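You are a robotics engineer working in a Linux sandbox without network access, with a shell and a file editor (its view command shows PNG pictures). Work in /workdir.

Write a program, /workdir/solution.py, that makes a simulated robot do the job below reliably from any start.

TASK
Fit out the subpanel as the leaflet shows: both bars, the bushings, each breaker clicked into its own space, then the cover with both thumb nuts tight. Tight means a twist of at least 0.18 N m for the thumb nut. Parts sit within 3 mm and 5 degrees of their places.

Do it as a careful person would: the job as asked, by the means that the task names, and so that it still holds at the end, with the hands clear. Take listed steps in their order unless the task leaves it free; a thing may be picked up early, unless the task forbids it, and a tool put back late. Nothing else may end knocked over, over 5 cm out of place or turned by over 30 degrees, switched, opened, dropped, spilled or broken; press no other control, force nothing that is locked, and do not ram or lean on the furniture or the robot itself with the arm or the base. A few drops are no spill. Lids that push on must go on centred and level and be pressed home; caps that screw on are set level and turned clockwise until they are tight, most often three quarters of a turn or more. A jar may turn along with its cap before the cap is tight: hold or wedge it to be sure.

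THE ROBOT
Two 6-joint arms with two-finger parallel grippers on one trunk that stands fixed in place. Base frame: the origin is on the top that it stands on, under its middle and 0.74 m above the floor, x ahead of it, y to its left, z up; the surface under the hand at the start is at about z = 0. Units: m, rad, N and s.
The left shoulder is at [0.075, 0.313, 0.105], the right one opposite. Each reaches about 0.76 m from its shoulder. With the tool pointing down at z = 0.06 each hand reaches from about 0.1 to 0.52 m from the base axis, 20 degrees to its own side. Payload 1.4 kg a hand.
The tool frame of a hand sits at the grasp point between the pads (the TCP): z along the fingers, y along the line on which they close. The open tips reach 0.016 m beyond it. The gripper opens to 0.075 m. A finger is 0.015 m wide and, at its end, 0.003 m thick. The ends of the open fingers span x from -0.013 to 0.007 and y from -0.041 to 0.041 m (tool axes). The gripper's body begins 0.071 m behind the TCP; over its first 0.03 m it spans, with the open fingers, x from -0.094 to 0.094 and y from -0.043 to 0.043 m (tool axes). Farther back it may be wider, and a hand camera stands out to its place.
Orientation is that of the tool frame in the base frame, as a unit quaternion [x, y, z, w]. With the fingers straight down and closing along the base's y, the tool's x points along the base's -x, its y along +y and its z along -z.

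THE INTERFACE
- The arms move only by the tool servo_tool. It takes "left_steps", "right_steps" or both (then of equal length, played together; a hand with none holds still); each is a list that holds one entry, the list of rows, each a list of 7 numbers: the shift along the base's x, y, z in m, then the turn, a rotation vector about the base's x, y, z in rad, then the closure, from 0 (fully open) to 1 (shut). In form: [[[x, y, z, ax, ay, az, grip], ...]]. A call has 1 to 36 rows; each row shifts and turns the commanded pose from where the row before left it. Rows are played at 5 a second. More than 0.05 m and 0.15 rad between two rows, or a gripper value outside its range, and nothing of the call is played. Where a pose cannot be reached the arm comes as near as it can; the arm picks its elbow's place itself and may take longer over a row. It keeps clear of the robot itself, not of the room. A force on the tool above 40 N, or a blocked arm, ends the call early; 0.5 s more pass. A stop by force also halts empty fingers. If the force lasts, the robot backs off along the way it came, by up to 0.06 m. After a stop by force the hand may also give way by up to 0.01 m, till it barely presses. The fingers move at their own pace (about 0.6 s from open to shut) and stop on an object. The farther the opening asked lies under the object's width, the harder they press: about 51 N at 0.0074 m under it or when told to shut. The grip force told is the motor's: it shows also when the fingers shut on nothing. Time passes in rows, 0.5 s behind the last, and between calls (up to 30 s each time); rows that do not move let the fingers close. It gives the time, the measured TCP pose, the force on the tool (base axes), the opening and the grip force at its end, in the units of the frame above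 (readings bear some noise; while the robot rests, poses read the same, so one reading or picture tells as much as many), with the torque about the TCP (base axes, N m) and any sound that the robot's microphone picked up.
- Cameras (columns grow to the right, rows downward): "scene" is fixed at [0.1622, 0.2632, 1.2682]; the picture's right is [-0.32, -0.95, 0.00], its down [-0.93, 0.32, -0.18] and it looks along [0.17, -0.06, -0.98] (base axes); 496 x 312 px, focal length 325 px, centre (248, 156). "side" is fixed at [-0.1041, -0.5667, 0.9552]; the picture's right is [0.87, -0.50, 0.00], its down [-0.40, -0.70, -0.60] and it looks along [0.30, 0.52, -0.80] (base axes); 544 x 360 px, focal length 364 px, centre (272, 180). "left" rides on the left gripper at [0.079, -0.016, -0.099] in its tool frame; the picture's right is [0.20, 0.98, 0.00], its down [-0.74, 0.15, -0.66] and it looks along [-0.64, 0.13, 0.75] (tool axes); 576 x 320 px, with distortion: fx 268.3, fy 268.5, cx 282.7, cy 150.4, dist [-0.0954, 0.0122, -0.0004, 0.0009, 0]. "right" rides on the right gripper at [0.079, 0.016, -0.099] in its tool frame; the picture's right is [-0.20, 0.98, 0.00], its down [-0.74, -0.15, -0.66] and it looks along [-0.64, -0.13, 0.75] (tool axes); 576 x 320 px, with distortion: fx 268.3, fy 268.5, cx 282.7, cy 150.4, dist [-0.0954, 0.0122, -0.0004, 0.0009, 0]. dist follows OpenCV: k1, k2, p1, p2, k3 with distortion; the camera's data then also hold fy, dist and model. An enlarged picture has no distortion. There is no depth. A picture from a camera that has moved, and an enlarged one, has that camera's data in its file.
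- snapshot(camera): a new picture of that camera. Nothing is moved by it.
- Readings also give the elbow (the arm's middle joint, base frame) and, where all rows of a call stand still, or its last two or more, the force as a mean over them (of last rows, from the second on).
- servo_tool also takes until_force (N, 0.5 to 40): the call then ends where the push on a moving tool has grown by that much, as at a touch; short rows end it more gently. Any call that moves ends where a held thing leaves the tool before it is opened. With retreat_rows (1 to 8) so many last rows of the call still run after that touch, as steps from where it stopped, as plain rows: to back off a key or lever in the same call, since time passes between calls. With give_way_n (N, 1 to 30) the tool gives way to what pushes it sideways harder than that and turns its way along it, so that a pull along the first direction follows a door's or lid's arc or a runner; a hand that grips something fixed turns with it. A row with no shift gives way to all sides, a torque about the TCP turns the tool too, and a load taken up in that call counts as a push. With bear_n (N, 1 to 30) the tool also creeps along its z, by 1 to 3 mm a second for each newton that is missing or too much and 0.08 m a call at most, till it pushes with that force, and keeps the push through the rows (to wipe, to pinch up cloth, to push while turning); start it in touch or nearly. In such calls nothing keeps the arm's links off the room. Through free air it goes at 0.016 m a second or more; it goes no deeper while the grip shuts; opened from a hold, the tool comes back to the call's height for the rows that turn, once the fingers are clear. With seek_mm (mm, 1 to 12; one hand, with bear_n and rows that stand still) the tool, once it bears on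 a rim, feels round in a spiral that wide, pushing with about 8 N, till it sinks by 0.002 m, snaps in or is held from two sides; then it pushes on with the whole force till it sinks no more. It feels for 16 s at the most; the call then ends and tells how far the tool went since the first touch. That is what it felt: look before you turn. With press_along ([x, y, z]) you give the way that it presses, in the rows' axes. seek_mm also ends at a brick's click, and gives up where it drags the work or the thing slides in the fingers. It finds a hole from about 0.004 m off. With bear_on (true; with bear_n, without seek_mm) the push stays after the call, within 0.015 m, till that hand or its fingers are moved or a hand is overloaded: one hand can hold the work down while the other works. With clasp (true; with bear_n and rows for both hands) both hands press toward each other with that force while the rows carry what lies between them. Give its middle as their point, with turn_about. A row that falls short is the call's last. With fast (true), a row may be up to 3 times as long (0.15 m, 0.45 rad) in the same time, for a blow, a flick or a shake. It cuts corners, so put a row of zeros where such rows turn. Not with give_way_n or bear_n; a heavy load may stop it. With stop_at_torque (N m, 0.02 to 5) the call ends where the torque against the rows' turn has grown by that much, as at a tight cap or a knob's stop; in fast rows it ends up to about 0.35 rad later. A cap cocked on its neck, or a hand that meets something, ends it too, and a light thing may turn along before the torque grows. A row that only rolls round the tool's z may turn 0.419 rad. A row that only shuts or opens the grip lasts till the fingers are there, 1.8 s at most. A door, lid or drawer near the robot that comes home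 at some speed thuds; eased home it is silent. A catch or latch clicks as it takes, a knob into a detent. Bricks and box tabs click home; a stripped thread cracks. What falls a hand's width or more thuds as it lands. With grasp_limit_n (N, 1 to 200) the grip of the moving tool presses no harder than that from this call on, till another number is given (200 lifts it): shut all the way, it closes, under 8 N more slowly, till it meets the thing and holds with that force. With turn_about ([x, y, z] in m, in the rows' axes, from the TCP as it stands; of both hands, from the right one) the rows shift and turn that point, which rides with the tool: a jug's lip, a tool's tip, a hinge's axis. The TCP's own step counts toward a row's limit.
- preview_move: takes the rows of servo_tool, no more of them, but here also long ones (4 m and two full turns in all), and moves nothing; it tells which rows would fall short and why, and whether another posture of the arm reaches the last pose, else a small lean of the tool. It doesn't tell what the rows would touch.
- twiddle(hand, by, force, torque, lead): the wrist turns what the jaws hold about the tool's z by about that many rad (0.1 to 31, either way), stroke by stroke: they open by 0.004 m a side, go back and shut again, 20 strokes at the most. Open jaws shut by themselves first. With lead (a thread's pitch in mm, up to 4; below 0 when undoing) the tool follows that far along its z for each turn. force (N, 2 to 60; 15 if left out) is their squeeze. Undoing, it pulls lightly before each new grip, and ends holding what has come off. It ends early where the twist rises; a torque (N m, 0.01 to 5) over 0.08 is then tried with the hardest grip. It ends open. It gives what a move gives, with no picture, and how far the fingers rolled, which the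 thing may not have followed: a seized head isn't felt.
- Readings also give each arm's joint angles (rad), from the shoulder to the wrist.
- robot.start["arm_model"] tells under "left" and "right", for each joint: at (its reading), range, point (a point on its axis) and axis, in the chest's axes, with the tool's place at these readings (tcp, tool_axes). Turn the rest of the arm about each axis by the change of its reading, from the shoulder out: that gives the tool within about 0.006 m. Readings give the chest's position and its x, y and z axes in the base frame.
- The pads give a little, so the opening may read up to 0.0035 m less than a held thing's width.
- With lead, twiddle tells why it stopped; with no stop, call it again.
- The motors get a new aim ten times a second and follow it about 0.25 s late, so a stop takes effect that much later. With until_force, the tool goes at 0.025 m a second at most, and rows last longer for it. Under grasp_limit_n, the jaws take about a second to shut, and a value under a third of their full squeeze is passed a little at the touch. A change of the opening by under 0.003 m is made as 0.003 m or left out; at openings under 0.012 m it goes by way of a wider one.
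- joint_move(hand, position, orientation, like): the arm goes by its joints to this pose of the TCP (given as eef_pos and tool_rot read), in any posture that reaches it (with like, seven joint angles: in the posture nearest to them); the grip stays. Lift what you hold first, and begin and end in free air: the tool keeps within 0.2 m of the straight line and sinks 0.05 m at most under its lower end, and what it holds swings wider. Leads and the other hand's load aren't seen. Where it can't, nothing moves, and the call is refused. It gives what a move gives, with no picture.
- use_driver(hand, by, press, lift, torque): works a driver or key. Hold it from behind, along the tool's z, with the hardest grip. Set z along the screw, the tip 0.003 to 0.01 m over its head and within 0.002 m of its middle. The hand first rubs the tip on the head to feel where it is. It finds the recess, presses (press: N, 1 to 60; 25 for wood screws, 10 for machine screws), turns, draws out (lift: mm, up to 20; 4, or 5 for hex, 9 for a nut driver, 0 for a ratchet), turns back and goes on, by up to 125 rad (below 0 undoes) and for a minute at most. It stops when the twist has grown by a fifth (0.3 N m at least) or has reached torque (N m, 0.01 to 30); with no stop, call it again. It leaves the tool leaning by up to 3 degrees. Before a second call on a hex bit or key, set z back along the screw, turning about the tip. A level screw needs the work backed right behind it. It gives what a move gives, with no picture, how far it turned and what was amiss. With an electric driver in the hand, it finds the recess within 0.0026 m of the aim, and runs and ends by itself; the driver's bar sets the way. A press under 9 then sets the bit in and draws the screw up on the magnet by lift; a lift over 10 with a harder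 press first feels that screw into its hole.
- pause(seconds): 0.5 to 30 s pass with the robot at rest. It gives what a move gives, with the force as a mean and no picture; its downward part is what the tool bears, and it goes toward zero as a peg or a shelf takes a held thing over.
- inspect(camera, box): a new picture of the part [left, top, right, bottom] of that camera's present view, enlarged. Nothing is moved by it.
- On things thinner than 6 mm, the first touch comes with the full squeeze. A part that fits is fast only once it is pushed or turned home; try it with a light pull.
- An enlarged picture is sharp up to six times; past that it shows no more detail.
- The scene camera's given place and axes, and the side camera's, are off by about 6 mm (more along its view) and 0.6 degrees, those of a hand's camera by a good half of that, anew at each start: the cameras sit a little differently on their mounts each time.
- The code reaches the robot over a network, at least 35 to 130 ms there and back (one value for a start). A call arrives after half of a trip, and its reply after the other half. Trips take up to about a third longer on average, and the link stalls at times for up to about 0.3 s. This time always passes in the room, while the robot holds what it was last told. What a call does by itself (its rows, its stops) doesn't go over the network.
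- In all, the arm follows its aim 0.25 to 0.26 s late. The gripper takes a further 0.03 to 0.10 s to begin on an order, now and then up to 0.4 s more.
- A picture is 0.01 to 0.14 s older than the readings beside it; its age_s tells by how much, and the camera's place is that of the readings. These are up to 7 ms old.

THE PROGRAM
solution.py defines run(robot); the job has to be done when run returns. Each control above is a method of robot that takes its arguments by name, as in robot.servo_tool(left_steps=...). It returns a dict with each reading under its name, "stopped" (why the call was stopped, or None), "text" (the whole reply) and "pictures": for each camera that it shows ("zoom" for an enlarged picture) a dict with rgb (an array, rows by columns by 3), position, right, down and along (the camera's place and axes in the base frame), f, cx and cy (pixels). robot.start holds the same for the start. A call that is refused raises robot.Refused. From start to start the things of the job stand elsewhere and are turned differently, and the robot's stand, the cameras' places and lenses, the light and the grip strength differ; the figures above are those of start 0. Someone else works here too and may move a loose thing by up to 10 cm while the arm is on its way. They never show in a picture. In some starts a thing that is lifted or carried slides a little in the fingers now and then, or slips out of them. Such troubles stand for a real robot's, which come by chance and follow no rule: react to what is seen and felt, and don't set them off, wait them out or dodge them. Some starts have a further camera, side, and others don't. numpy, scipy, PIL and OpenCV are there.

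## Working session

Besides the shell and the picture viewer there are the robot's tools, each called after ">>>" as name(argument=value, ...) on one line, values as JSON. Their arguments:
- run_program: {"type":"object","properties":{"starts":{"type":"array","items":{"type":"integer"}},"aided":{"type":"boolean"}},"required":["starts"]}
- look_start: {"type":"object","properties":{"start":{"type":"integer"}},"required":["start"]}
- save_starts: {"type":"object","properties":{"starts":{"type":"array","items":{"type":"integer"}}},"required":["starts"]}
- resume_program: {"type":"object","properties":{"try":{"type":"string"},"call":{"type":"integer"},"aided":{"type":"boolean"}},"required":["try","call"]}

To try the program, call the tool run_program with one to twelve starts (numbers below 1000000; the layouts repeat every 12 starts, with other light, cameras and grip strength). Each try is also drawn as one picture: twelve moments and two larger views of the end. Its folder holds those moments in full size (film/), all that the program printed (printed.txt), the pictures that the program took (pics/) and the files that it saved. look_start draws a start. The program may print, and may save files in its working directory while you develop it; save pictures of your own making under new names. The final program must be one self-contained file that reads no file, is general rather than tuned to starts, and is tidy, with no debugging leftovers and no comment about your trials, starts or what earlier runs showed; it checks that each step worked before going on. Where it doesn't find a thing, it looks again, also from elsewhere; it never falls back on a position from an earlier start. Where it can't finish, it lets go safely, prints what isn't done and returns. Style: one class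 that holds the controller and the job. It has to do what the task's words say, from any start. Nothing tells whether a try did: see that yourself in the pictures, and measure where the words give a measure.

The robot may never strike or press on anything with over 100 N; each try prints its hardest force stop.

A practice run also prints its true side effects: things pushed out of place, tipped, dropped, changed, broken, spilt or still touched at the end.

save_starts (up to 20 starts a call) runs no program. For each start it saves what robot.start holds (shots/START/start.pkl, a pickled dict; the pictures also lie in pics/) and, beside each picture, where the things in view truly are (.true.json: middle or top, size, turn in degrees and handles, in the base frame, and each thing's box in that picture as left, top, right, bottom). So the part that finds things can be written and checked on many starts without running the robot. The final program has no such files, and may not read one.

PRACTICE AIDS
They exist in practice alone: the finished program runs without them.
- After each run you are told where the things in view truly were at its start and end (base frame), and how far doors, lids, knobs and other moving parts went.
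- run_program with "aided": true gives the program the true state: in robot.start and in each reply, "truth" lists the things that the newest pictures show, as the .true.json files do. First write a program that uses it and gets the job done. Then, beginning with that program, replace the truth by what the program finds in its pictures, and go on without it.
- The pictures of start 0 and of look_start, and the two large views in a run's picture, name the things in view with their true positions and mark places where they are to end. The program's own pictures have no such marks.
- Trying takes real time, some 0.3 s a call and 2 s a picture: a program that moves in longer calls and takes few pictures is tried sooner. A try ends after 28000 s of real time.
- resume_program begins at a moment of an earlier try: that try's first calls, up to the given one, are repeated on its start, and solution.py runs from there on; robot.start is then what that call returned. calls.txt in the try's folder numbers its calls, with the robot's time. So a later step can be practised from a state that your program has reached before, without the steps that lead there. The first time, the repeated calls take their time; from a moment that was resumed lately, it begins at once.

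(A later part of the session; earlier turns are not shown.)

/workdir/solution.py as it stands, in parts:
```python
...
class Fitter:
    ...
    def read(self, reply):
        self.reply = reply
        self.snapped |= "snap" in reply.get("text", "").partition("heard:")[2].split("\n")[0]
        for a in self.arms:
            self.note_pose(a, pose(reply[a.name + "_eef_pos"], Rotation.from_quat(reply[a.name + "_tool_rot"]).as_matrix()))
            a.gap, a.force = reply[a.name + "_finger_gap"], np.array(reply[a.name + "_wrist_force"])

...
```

```bash
cd /workdir/dev; python3 mk.py; wc -l ../src/*.py ../solution.py; python3 -c "import ast;ast.parse(open('/workdir/solution.py').read())"; cat mk.py; cat ../src/h_job.py
```

```text
   180 ../src/a_base.py
   209 ../src/b_shapes.py
   166 ../src/c_view.py
   368 ../src/d_find.py
   314 ../src/e_body.py
   290 ../src/f_sense.py
   382 ../src/g_move.py
   520 ../src/h_job.py
  2425 ../solution.py
  4854 total
import sys,glob
def core(): return ''.join(open(f).read() for f in sorted(glob.glob('/workdir/src/[a-z]_*.py')))
if __name__=='__main__':
    src=core(); open('/workdir/dev/core.py','w').write(src)
    if len(sys.argv)>1:
        open('/workdir/solution.py','w').write(src+('' if sys.argv[1]=='final' else '\n\nimport sys; sys.path.insert(0,"/workdir/dev")\n'+''.join(open(f'/workdir/dev/{a}.py').read() for a in sys.argv[1:])))

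    # ------------------------------------------------------------ getting to know the room

    def look(self, source, first=()):
        v = self.picture(source)
        self.check(v, first)
        if source is self.scene or self.lacking(STOCK):
            self.search(v)
        return v

    def lacking(self, names):
        """Whether a thing was lost from its place, or one of these kinds is still to be found."""
        return any(t.lost for t in self.things) or any(self.missing(name) for name in names if name != "carton")

    def survey(self, names):
        """Look over the table from above, with the arms out of the way, until these kinds are found."""
        for swing in [None] * (not self.busy) + [1.9, 0.6, 2.45, -0.3]:
            for a in self.arms if swing is not None else ():
                if not a.held and np.abs(self.posture(a) - self.parking(a, swing)).max() > 0.05:
                    self.travel(a, self.parking(a, swing), alone=True)
            v = self.look(self.scene)
            if swing == 1.9 and not any(a.held for a in self.arms):
                if not self.lacking(names):
                    self.note_backdrop(v)
                elif self.backdrop is not None:
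                    self.trace(v, KINDS[names[0]])
            if not self.lacking(names) or swing == 1.9 and self.box is not None and not self.busy:
                break

    def trace(self, v, k):
        """Look for a thing that has fallen where a scene picture shows something new, from several sides."""
        novel, patches = self.novelties(v, k)
        for patch in patches[:3]:
            if self.missing(k.name):
                views = [v] + self.look_over(on_level(v, patch.mean(0), 0.03), 3)
                if self.missing(k.name) and len(views) > 1:
                    v.T, shapes = self.eye(self.scene), [(t.kind.shape, self.place_of(t)) for t in self.things if not t.lost]
                    for each in views:
                        weigh_pixels(each, shapes, novel if each is v else None)
                    found = locate(views, shapes, k, patch, self.rng)
                    if found.score > 0.8:
                        self.adopt(views[-1], found)

    def viewpoints(self, a, point):
        """Postures with plenty of room, from which a hand's camera sees a point well."""
        azimuth, rng = np.arctan2(*(point - a.base[:3, 3])[1::-1]), np.random.default_rng(1)
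        Q = rng.uniform([azimuth - 0.9, -0.5, 0.9, 0.2, -0.8, -1.9], [azimuth + 0.9, 0.9, 2.2, 1.36, 0.8, 1.9], (30000, 6))
        x, y, z = apply(inv(forward(a.base, Q) @ a.lens), point[None])[:, 0].T
        Q = Q[(z > 0.2) & (z < 0.38) & (np.abs(x / z) < 0.35) & (np.abs(y / z + 0.15) < 0.15)
              & (np.abs(Q[:, 0] - 0.45 * np.sign(a.plate[1, 3])) < 1.95)][:200]
        if not len(Q):
            return Q
        room, lowest = self.room(a, Q, OPEN, beside=self.parking(self.other(a)), most=0.05)
        return Q[(room > 0.04) & (lowest > 0.12)]

    def calibrate(self, a, count):
        """Look at the box from very different postures, to learn where the hand and its camera truly are."""
        Q, used = self.viewpoints(a, apply(self.box.T, self.box.kind.shape.centre)), []
        for n in range(count):
            far = np.min([norm((Q - q) * [1, 1.5, 1.5, 1.5, 1.5, 0.7], axis=1) for q in used], 0) if used else np.zeros(len(Q))
            used.append(Q[(far - 0.2 * np.abs(Q - self.posture(a)).max(1)).argmax()])
            self.travel(a, used[-1])
            self.look(a) if n > 1 else self.check(self.picture(a))

    def look_over(self, point, count=1):
        """Pictures of a point from above, and from some other sides, by the nearer free hand's camera."""
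        for a in sorted(self.arms, key=lambda a: abs(norm(point - a.base[:3, 3]) - 0.38) + 0.1 * (norm(a.q - self.parking(a)) < 0.3)):
            Q, views = self.viewpoints(a, point), []
            if len(Q) and not a.held:
                rays = (forward(a.base, Q) @ a.lens)[:, :3, 3] - point
                costs, rays = 2 * norm(rays, axis=1), rays / norm(rays, axis=1)[:, None]
                for _ in range(count):
                    i = (costs - 2 * rays[:, 2] + 0.15 * np.abs(Q - self.posture(a)).max(1)).argmin()
                    costs += 2 * np.maximum(0.6 - norm(rays - rays[i], axis=1), 0)
                    self.travel(a, Q[i])
                    views.append(self.look(a))
                return views
        return []

    def follow_hints(self, names):
        """Take a close look where things of these kinds may be, as long as they are missing."""
        for hint in sorted(self.hints, key=lambda h: -h.score)[:8]:
            if hint.kind.name in names and hint.kind.name not in BYSTANDERS and self.missing(hint.kind.name) and not hint.visited:
                hint.visited = True
                self.look_over(hint.T[:3, 3])

    def sweep(self, name):
        """Go over the table with the hands' cameras, from where a thing was last seen, until one of a kind is found."""
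        start = next((t.T[:3, 3] for t in self.things if t.lost and t.kind.name == name), self.box.T[:3, 3]) * [1, 1, 0]
        points = [p for p in grid(1600, 170) + start if -0.15 < p[0] < 0.72 and abs(p[1] - self.box.T[1, 3]) < 0.75]
        for point in sorted(points, key=lambda p: norm(p - start)):
            if not self.at_hand(name):
                self.look_over(point)
        hints = [hint for hint in self.hints if hint.kind.name == name and hint.close]
        if hints and not self.at_hand(name):
            self.hints.remove(hints[0])
            self.adopt(None, hints[0])

    def at_hand(self, name):
        """The things of a kind that are not yet fitted, and whose places are known."""
        return [t for t in self.things if t.kind.name == name and not t.lost and t.parent is not self.box]

    # ------------------------------------------------------------ taking and putting down

    def hover(self, a, T, opening=None):
        self.travel(a, self.over(a, T, HOVER, a.gap if opening is None else opening), opening, onward=[self.nearest(a, T)])

    def rise(self, a, height=HOVER):
        T = self.tool(a)
        top = forward(a.base, self.over(a, T, height, a.gap))
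        if norm(top[:3, 3] - T[:3, 3] - height * way_out(T)) > 5 * MM:
            self.settle(a, forward(a.base, self.nearest(a, shifted(T, 0.8 * LIFT * way_out(T)))), 5 * MM)
        self.settle(a, top, 5 * MM, speed=0.08)

    def corners_of(self, thing, grow=0.0):
        s = thing.kind.shape
        return apply(self.place_of(thing), s.corners + grow * np.sign(s.corners - s.centre))

    def as_planned(self, thing, planned):
        """Whether a thing lies about as a plan has it."""
        if thing.lost or thing not in self.things:
            raise RuntimeError(f"the {thing.kind.name} is not where it was")
        return max(np.divide(distance(thing.T, planned), (0.012, 10))) < 1

    def approach(self, a, thing, G, opening):
        """Hover over a tool pose on a thing and look. Tells whether it lies as was thought, with room for the hand.

        The pose counts as failed until the caller takes that back.
        """
        planned = thing.T
        self.banned.append((a, thing.T @ G))
        self.hover(a, thing.T @ G, opening)
        self.fade(thing.slot, 1, spread(1, 1, 0, 0, 0, 1.5))
        self.look(a, [thing])
        if self.as_planned(thing, planned) and thing.kind.name != "cover":
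            self.observe(self.picture(a, self.corners_of(thing, 0.004)), thing)
        if not self.as_planned(thing, planned):
            self.banned.pop()
            return False
        return (np.isfinite(self.strain(a, thing, [thing.T], [NS(G=G, opening=opening)], slack=1.0)).all()
                and not self.held_back(a, self.nearest(a, thing.T @ G)[None]))

    def drag(self, thing):
        """Draw a thing over the table with a fingertip on its top, to where it is easier to pick up.

        Tells whether there was a way to try it.
        """
        move = self.plan_drag(thing)
        if move is None:
            return False
        a = move.arm
        if self.approach(a, thing, move.touch.G, move.touch.opening):
            T = thing.T @ move.touch.G
            self.settle(a, shifted(T, LIFT * way_out(T)), 2.5 * MM, 2, until_force=22)
            self.settle(a, shifted(T, 0.004 * UP), 1.2 * MM, 3)
            self.glide(a, shifted(T, -0.004 * UP), 0.015, until_force=7)
            start, aim = self.tool(a), self.reading_at(a, shifted(self.tool(a), move.shift))
            stopped = self.glide(a, shifted(start, move.shift), 0.03, bear_n=5, press_along=[0, 0, -1])
            moved = shifted(thing.T, (self.tool(a) - start)[:3, 3] * [1, 1, 0])
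            self.hand_over(thing, None, moved, lying_spread(thing.kind, 6, 10))
            self.play(a, [a.read], None if stopped else aim)
            self.rise(a)
            self.look(a, [thing])
        return True

    def drag_out(self):
        """Drag out what lies where no hand can take it, while the empty box leaves the most room for that."""
        for thing in [t for t in self.loose() if t.kind.grasps and not t.lost]:
            for _ in range(12):
                if np.isfinite(self.first_grasps(thing, self.banned)[1].min()) or not self.drag(thing):
                    break

    def take(self, a, thing, g):
        """Pick a thing up by a grasp, unless a close look shows that it lies otherwise. Tells whether it is held as planned."""
        if not self.approach(a, thing, g.pick, g.opening):
            return False
        k, T = thing.kind, thing.T @ g.pick
        for opening in np.minimum(g.opening + np.array([16, 10, 5]) * MM, OPEN) if k.name != "cover" else ():
            if self.room(a, self.nearest(a, T)[None], opening, thing)[0][0] > 3 * MM:
                a.opening = opening
                break
        self.settle(a, shifted(T, LIFT * way_out(T)), 2.5 * MM, 2, until_force=22)
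        self.settle(a, shifted(T, 0.006 * way_out(T)), 1.5 * MM, 2, until_force=20)
        self.settle(a, T, 1.0 * MM, 2)
        self.set_fingers(a, 0.0)
        if not g.width - 0.005 < a.gap < g.opening - 0.004:
            self.let_go(a, g)
            raise RuntimeError(f"the fingers did not close on the {k.name}")
        self.hand_over(thing, a, self.tool(a) @ inv(g.G), spread(*[0.1] * 6))
        self.loosen(thing, spread(2.5, 0.3, 2.5, 1, 7, 1) if g.odd else spread(1.3, 0.2, 1.6, 0.5, 0.8, 0.5))
        thing.grasp = g
        self.banned.pop()
        self.rise(a, 0.03)
        self.look_at_load(a)
        return max(np.divide(distance(thing.T, inv(g.G)), (0.005, 4))) < 1

    def holds(self, a):
        """Whether the fingers still have their thing between them."""
        if a.held and a.gap < a.held.grasp.width - 0.005:
            a.held.lost = True
            self.hand_over(a.held, None, self.place_of(a.held), spread(*[5] * 6))
        return a.held is not None

    def look_at_load(self, a, v=None):
        """See how the thing in a hand sits; it may have slid in the fingers, which only a close picture can settle."""
        thing, close, before = a.held, v is None, a.held.T
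        if not self.holds(a):
            raise RuntimeError(f"the {thing.kind.name} has left the fingers")
        v = self.picture(a, self.corners_of(thing, 0.008)) if close else v
        self.loosen(thing, spread(0.4, 0.05, 0.4, 0.1, 0.5, 0.1))
        H, place, s = self.sensitivity(v, thing), self.place_of(thing), thing.kind.shape
        L = np.kron(np.eye(2), self.tool(a)[:3, :3]) @ lever(apply(thing.T, s.centre) - [0, 0, 0.01])
        still, slid = (track(v, thing.kind, place, H @ self.P @ H.T + spread(*[0.2] * 6) + L @ doubt @ L.T)
                       for doubt in (0 * SLIDE, SLIDE))
        if slid.match > still.match + 0.1 and slid.count > 0.5 * still.count:
            if not close:
                return self.look_at_load(a)
            self.hand_over(thing, a, slid.T, spread(*[0.2] * 6))
            self.loosen(thing, spread(1.5, 0.2, 1.5, 0.5, 3, 0.5))
        self.observe(v, thing)
        if distance(thing.T, before)[1] > 25:
            raise RuntimeError(f"the {thing.kind.name} sits otherwise in the fingers")

    def let_go(self, a, grasp):
        self.set_fingers(a, grasp.opening)
        self.rise(a)

    def releases(self, a, places, slack, banned):
        """The tool poses that set the thing in a hand down at places most easily, and their costs."""
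        grasps, thing = self.tipped(a.held), a.held
        costs = self.strain(a, thing, places, grasps, slack=slack, banned=banned) + [g.cost for g in grasps]
        if not np.isfinite(costs.min()):
            raise RuntimeError(f"there is no room to put the {thing.kind.name} down")
        tools = places @ np.array([g.G for g in grasps])[costs.argmin(1)]
        return shifted(tools, -apply(tools @ thing.T, thing.kind.shape.corners)[..., 2].min(1)[:, None] * UP), costs.min(1)

    def put_down(self, a, place):
        """Set the thing in a hand down on the table."""
        thing, T = a.held, self.releases(a, place[None], 1.0, self.banned)[0][0]
        self.banned.append((a, T))
        self.hover(a, T)
        self.look(a)
        self.look_at_load(a)
        T, stand = self.releases(a, place[None], 2.0, self.banned[:-1])[0][0], STAND * (thing.kind.name == "cover")
        if self.room_round(thing, [place])[0] < 3 * MM:
            raise RuntimeError(f"something lies where the {thing.kind.name} was to go")
        self.settle(a, shifted(T, (stand + 0.010) * UP), 2.0 * MM, 2)
        self.settle(a, shifted(T, (stand + 0.003) * UP), 1.2 * MM, 2)
        self.glide(a, shifted(T, -1.0 * MM * UP), 0.02, until_force=10)
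        self.banned.pop()
        doubt = 1.5 + distance(self.place_of(thing), place)[1] / 8
        self.hand_over(thing, None, settled(thing.kind, self.place_of(thing)), lying_spread(thing.kind, doubt, 1.3 * doubt))
        self.let_go(a, thing.grasp)

    def set_aside(self, a):
        """Put the thing in a hand down wherever it goes most easily."""
        spots, costs = self.free_spots(a.held)
        near = np.argsort(costs + np.abs(norm(spots - a.plate[:3, 3], axis=1) - 0.3))[:12]
        places = np.array([shifted(rz(yaw) @ rest, spots[i]) for i in near for rest in a.held.kind.rests for yaw in range(0, 360, 30)])
        height = apply(places, a.held.kind.shape.corners)[..., 2].max(1)
        blocked = 100 * (self.room_round(a.held, places) < 0.01)
        self.put_down(a, places[(self.releases(a, places, 0.0, self.banned)[1] + 20 * height + blocked).argmin()])

    def fetch(self, name, seats):
        """Get a thing of a kind into a hand, held so that it can go into one of its seats (box frame)."""
        for _ in range(14):
            goals, held = [self.box.T @ seat for seat in seats], [a.held for a in self.arms if a.held]
            plans = [self.plan(t, goals, self.banned) for t in held or self.at_hand(name)]
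            carry = min(filter(None, plans), key=lambda c: c.cost, default=None)
            if carry is None and held:
                self.set_aside(held[0].parent)
            elif carry is None:
                if not any(self.drag(t) for t in self.at_hand(name)):
                    self.banned.clear()
                    raise RuntimeError(f"no way was found to fetch a {name}")
            elif held or self.take(carry.arm, carry.thing, carry.grasp):
                if carry.final:
                    return carry.arm, inv(self.box.T) @ carry.place
                self.put_down(carry.arm, carry.place)
        raise RuntimeError(f"the {name} did not get into a fitting grasp")

    # ------------------------------------------------------------ fitting things into the box

    def held_at(self, a, seat, height, aside=(0, 0)):
        """The tool pose that holds a thing some height over its seat, and aside from it (mm)."""
        return self.box.T @ mm(*aside, height) @ seat @ inv(a.held.T)

    def misfit(self, thing, seat):
        """How far a thing is from a seat: shift (mm, box axes) and turn (degrees)."""
        T = inv(self.box.T) @ self.place_of(thing)
        return (T[:3, 3] - seat[:3, 3]) / MM, np.degrees(rotvec(T @ inv(seat)))

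    def sight(self, a):
        """See the box and the thing in the hand in one picture."""
        v = self.picture(a)
        self.observe(v, self.box)
        self.look_at_load(a, v)

    def line_up(self, a, seat, entry):
        """Bring the thing in a hand to just over where it starts to enter its seat, clear of a neighbour."""
        aside = np.array([0, -5 if a.held.kind.cap else 0])
        lowest = self.held_at(a, seat, self.held_short(a.held.kind, a.held.grasp) / MM)
        self.banned.append((a, lowest))
        self.travel(a, self.over(a, self.held_at(a, seat, entry, aside), 0.025, a.gap), onward=[self.nearest(a, lowest)])
        self.banned.pop()
        self.sight(a)
        self.settle(a, self.held_at(a, seat, entry + 7, aside / 2), 2 * MM, 2, until_force=20)
        self.settle(a, self.held_at(a, seat, entry + 3.5), 1.2 * MM, 2)

    def feel_height(self, a, error):
        """Learn from a touch that the thing in a hand is so much (mm) higher than was thought."""
        H = np.zeros((1, len(self.x)))
        H[0, a.held.slot][:3] = self.tool(a)[2, :3]
        self.loosen(a.held, spread(1, 0, 1, 0, 0, 0))
        self.sight(a)
        self.learn(H, np.array([error * MM]), H @ self.P @ H.T + (0.7 * MM) ** 2)

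    def enter(self, a, seat, entry, height):
        """Lower the thing in a hand to a height (mm) over its seat; where it catches at the entry, try a little aside."""
        for aside in NUDGES:
            self.sight(a)
            self.settle(a, self.held_at(a, seat, entry + 2.7, aside), 0.6 * MM, 4)
            for force in (8, 10):
                self.glide(a, self.held_at(a, seat, height - 1, aside), 0.015, until_force=force)
                reached = self.misfit(a.held, seat)[0][2]
                if reached < height + 2:
                    return
            if reached < entry - 6:
                return
            if a.held.kind.family in ("bar", "nut") and aside is NUDGES[0]:
                self.feel_height(a, entry - reached)
            self.settle(a, self.held_at(a, seat, entry + 3), 1.5 * MM, 3)
        raise RuntimeError(f"the {a.held.kind.name} does not go in")

    def press(self, a, force):
        """Press straight down up to a force or a snap, and ease off again. Tells whether it snapped."""
        for _ in range(12):
            stopped = self.play(a, [shifted(a.read, -2.5 * MM * UP)])
            if stopped or self.snapped or a.force[2] > force:
                break
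        for _ in range(3):
            if a.force[2] > 5:
                self.play(a, [shifted(a.read, a.force[2] / 3.2 * MM * UP)])
        return self.snapped

    def sits(self, a, thing, seat):
        """See whether a thing that was let go sits in its seat."""
        v = self.picture(a)
        self.observe(v, self.box)
        seen = self.observe(v, thing).seen
        shift, angles = self.misfit(thing, seat)
        return bool(seen) and norm(shift) < 2.2 and norm(angles[:2 if thing.kind.name == "nut" else 3]) < 3.5

    def push_home(self, a, thing, seat):
        """Press a bushing down with the tips of the shut fingers."""
        tips = pose(self.place_of(thing)[:3, 3], self.tool(a)[:3, :3]) @ mm(1, 0, -16)
        tips = shifted(tips, (26 + 6) * MM * UP)
        self.set_fingers(a, 0.0)
        self.settle(a, tips, 1.5 * MM, 3)
        self.glide(a, shifted(tips, -(7 + self.misfit(thing, seat)[0][2]) * MM * UP), 0.015, until_force=15)
        self.press(a, 15)
        self.rise(a)
        self.hand_over(thing, self.box, self.box.T @ seat, spread(0.7, 0.7, 4, 3, 3, 1))

    def install(self, a, seat):
        """Fit the thing in a hand into its seat, let go of it and check it."""
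        thing, k = a.held, a.held.kind
        entry, short = ENTRY[k.family], self.held_short(k, thing.grasp) / MM
        self.line_up(a, seat, entry)
        self.snapped = False
        self.enter(a, seat, entry, short + (k.name == "nut"))
        if not short and k.name != "nut" and not self.press(a, 33 if k.cap else 15) and k.cap:
            self.rise(a, 0.02)
            raise RuntimeError(f"the {k.name} did not click in")
        self.hand_over(thing, self.box, self.box.T @ mm(z=short / 2) @ seat, spread(0.7, 0.7, 1.5 + short / 2, 1.5, 1.5, 1))
        self.let_go(a, thing.grasp)
        done = self.sits(a, thing, seat)
        if not done and k.name == "bushing" and norm(self.misfit(thing, seat)[0][:2]) < 3:
            self.push_home(a, thing, seat)
            done = self.sits(a, thing, seat)
        if not done and not k.cap:
            self.hand_over(thing, None, self.place_of(thing), spread(*[2] * 6))
            raise RuntimeError(f"the {k.name} does not sit right")

    # ------------------------------------------------------------ screwing

    def stroke(self, nut, seat, grasp):
        """The arm that can turn a nut farthest at a time, the nut's pose in mid-stroke and half the stroke (degrees)."""
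        places = seat @ rz(np.arange(0, 540, 6))
        costs = np.array([self.strain(a, nut, self.box.T @ places, [grasp])[:, 0] for a in self.arms])
        for half in range(13, 2, -1):
            sums = np.lib.stride_tricks.sliding_window_view(costs, 2 * half + 1, axis=1).sum(2)
            if np.isfinite(sums.min()):
                n, i = np.unravel_index(sums.argmin(), sums.shape)
                return self.arms[n], places[i + half], 6 * half
        raise RuntimeError("there is no room to turn the nut")

    def roll(self, a, centre, grasp, to, step, **options):
        """Turn a grasp about a nut's axis to some angle, in steps (degrees). Tells why it was stopped, if it was."""
        now = np.degrees(rotvec(inv(self.box.T @ centre) @ self.tool(a) @ inv(grasp.G))[2])
        tools = self.box.T @ centre @ rz(np.linspace(now, to, int(abs(to - now) / step) + 2)) @ grasp.G
        origin, *poses = [self.reading_at(a, T) for T in tools]
        return self.play(a, poses, origin, **options)

    def screw(self, seat):
        """Run the nut on a post down with a light grip, and tighten it with the hardest one."""
        nut = min((t for t in self.things if t.kind.name == "nut"), key=lambda t: norm(self.misfit(t, seat)[0]))
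        grasp = min(nut.kind.grasps, key=lambda g: g.fitting)
        a, centre, half = self.stroke(nut, seat, grasp)
        self.hover(a, self.box.T @ centre @ rz(half) @ grasp.G, grasp.opening)
        self.observe(self.picture(a), self.box)
        T = self.box.T @ centre @ rz(half) @ grasp.G
        self.settle(a, shifted(T, 0.022 * UP), 1.5 * MM, 3)
        self.settle(a, shifted(T, 0.003 * UP), 1.5 * MM, 2, until_force=15)
        turned, firm, hard = 0, 0, False
        while firm < 2 and turned < 10 * 360:
            self.settle(a, T, 1.5 * MM, 2)
            self.set_fingers(a, 0.0 if hard else grasp.width - 0.004)
            if hard:
                stopped = self.roll(a, centre, grasp, max(half - 64, -half), 2, stop_at_torque=0.32 if turned < 8 * 360 else 0.24)
            else:
                stopped = self.roll(a, centre, grasp, -half, 13, stop_at_torque=0.12, fast=True)
            firm = firm + 1 if hard and stopped and "torque" in stopped else 0
            turned += 60 if hard or stopped else 2 * half
            hard = bool(stopped) or turned > 6 * 360 and not hard
            self.set_fingers(a, grasp.opening)
            self.roll(a, centre, grasp, half, 13, fast=True)
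        self.hand_over(nut, self.box, self.box.T @ mm(z=1) @ seat, spread(0.5, 0.5, 3, 1, 1, 1))
        self.rise(a)
        if firm < 2 or not self.sits(a, nut, seat):
            raise RuntimeError("the nut is not tight")

    # ------------------------------------------------------------ the job

    def recover(self):
        """Get the hands up and clear after a step has gone wrong."""
        for a in self.arms:
            if a.astray:
                self.aim_anew(a)
            if not self.holds(a) and a.gap > a.opening + 1.5 * MM:
                self.set_fingers(a, min(a.gap + 0.012, OPEN))
            if self.room(a, self.posture(a)[None], a.gap)[0][0] < 0.005:
                self.glide(a, forward(a.base, self.nearest(a, shifted(self.tool(a), 0.03 * UP))))

    def persist(self, what, work, *arguments):
        """Try a piece of work until it is done. Tells whether it was."""
        self.banned = []
        for attempt in range(20):
            try:
                if attempt:
                    self.recover()
                work(*arguments)
                return True
            except (RuntimeError, np.linalg.LinAlgError, self.robot.Refused) as trouble:
                print(f"{what}: {str(trouble)[:110]}")
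        return False

    def prepare(self):
        self.survey(STOCK)
        if self.box is None:
            raise RuntimeError("the box was not found")
        near = min(self.arms, key=lambda a: abs(a.base[1, 3] - self.box.T[1, 3]))
        self.calibrate(self.other(near), 6)
        self.calibrate(near, 8)
        self.busy = True
        if self.lacking(STOCK):
            self.survey(STOCK)
            self.follow_hints(STOCK)
        self.persist("getting at the things", self.drag_out)

    def fit_out(self, name, seats):
        self.survey([name])
        self.follow_hints([name])
        if not self.at_hand(name):
            self.sweep(name)
        self.things = [t for t in self.things if not t.lost]
        self.install(*self.fetch(name, seats))

    def withdraw(self):
        """Put down what the hands still hold, and swing the arms clear."""
        for a in self.arms:
            if a.held:
                self.set_aside(a)
        for a in self.arms:
            self.travel(a, self.parking(a), alone=True)

    def work(self):
        tasks = [("finding the things", self.prepare)]
        for name, seats in steps():
            tasks.append((f"fitting the {name}", self.fit_out, name, seats))
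            if name == "nut":
                tasks.append(("tightening the nut", self.screw, mm(z=-THREAD) @ seats[0]))
        while tasks and self.persist(*tasks[0]):
            tasks.pop(0)
        self.persist("withdrawing", self.withdraw)
        print("Not done: " + ", ".join(task[0] for task in tasks) if tasks else "The subpanel is fitted out.")


ENTRY = {"bar": 10, "bushing": RIM - NOTCH_SEAT, "breaker": 11, "cover": POST_TOP - RIM, "nut": POST_TOP - RIM - 2 - THREAD}
NUDGES = [[0, 0], [0, 0], [1.2, 0], [-1.2, 0], [0, -1.2], [0, 1.2], [1.7, 1.7], [-1.7, -1.7], [1.7, -1.7], [-1.7, 1.7]]
SLIDE = spread(3, 0.1, 3, 0.3, 7, 0.3)


def steps():
    """The leaflet's steps: the kind of thing and the poses (box frame) in any of which it sits right."""
    def either_way(T):
        return [T @ rz(90), T @ rz(-90)]
    found = [("neutral bar", either_way(mm(BAR_X, BAR_Y, BAR_SEAT))), ("ground bar", either_way(mm(BAR_X, -BAR_Y, BAR_SEAT)))]
    found += [("bushing", either_way(mm(WALL_X, y, NOTCH_SEAT))) for y in NOTCHES]
    left = 4 * PITCH
    for colour in BREAKERS:
        width = PITCH * (2 if colour == "orange" else 1)
        found.append((colour + " breaker", [mm(RAIL_X, left - width / 2, RAIL_TOP)]))
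        left -= width
    return found + [("cover", [mm(z=RIM)])] + [("nut", [mm(POST_X, y, RIM + 2 + THREAD) @ rz(yaw) for yaw in range(0, 360, 45)])
                                                for y in (POST_Y, -POST_Y)]


def run(robot):
    Fitter(robot).work()
```

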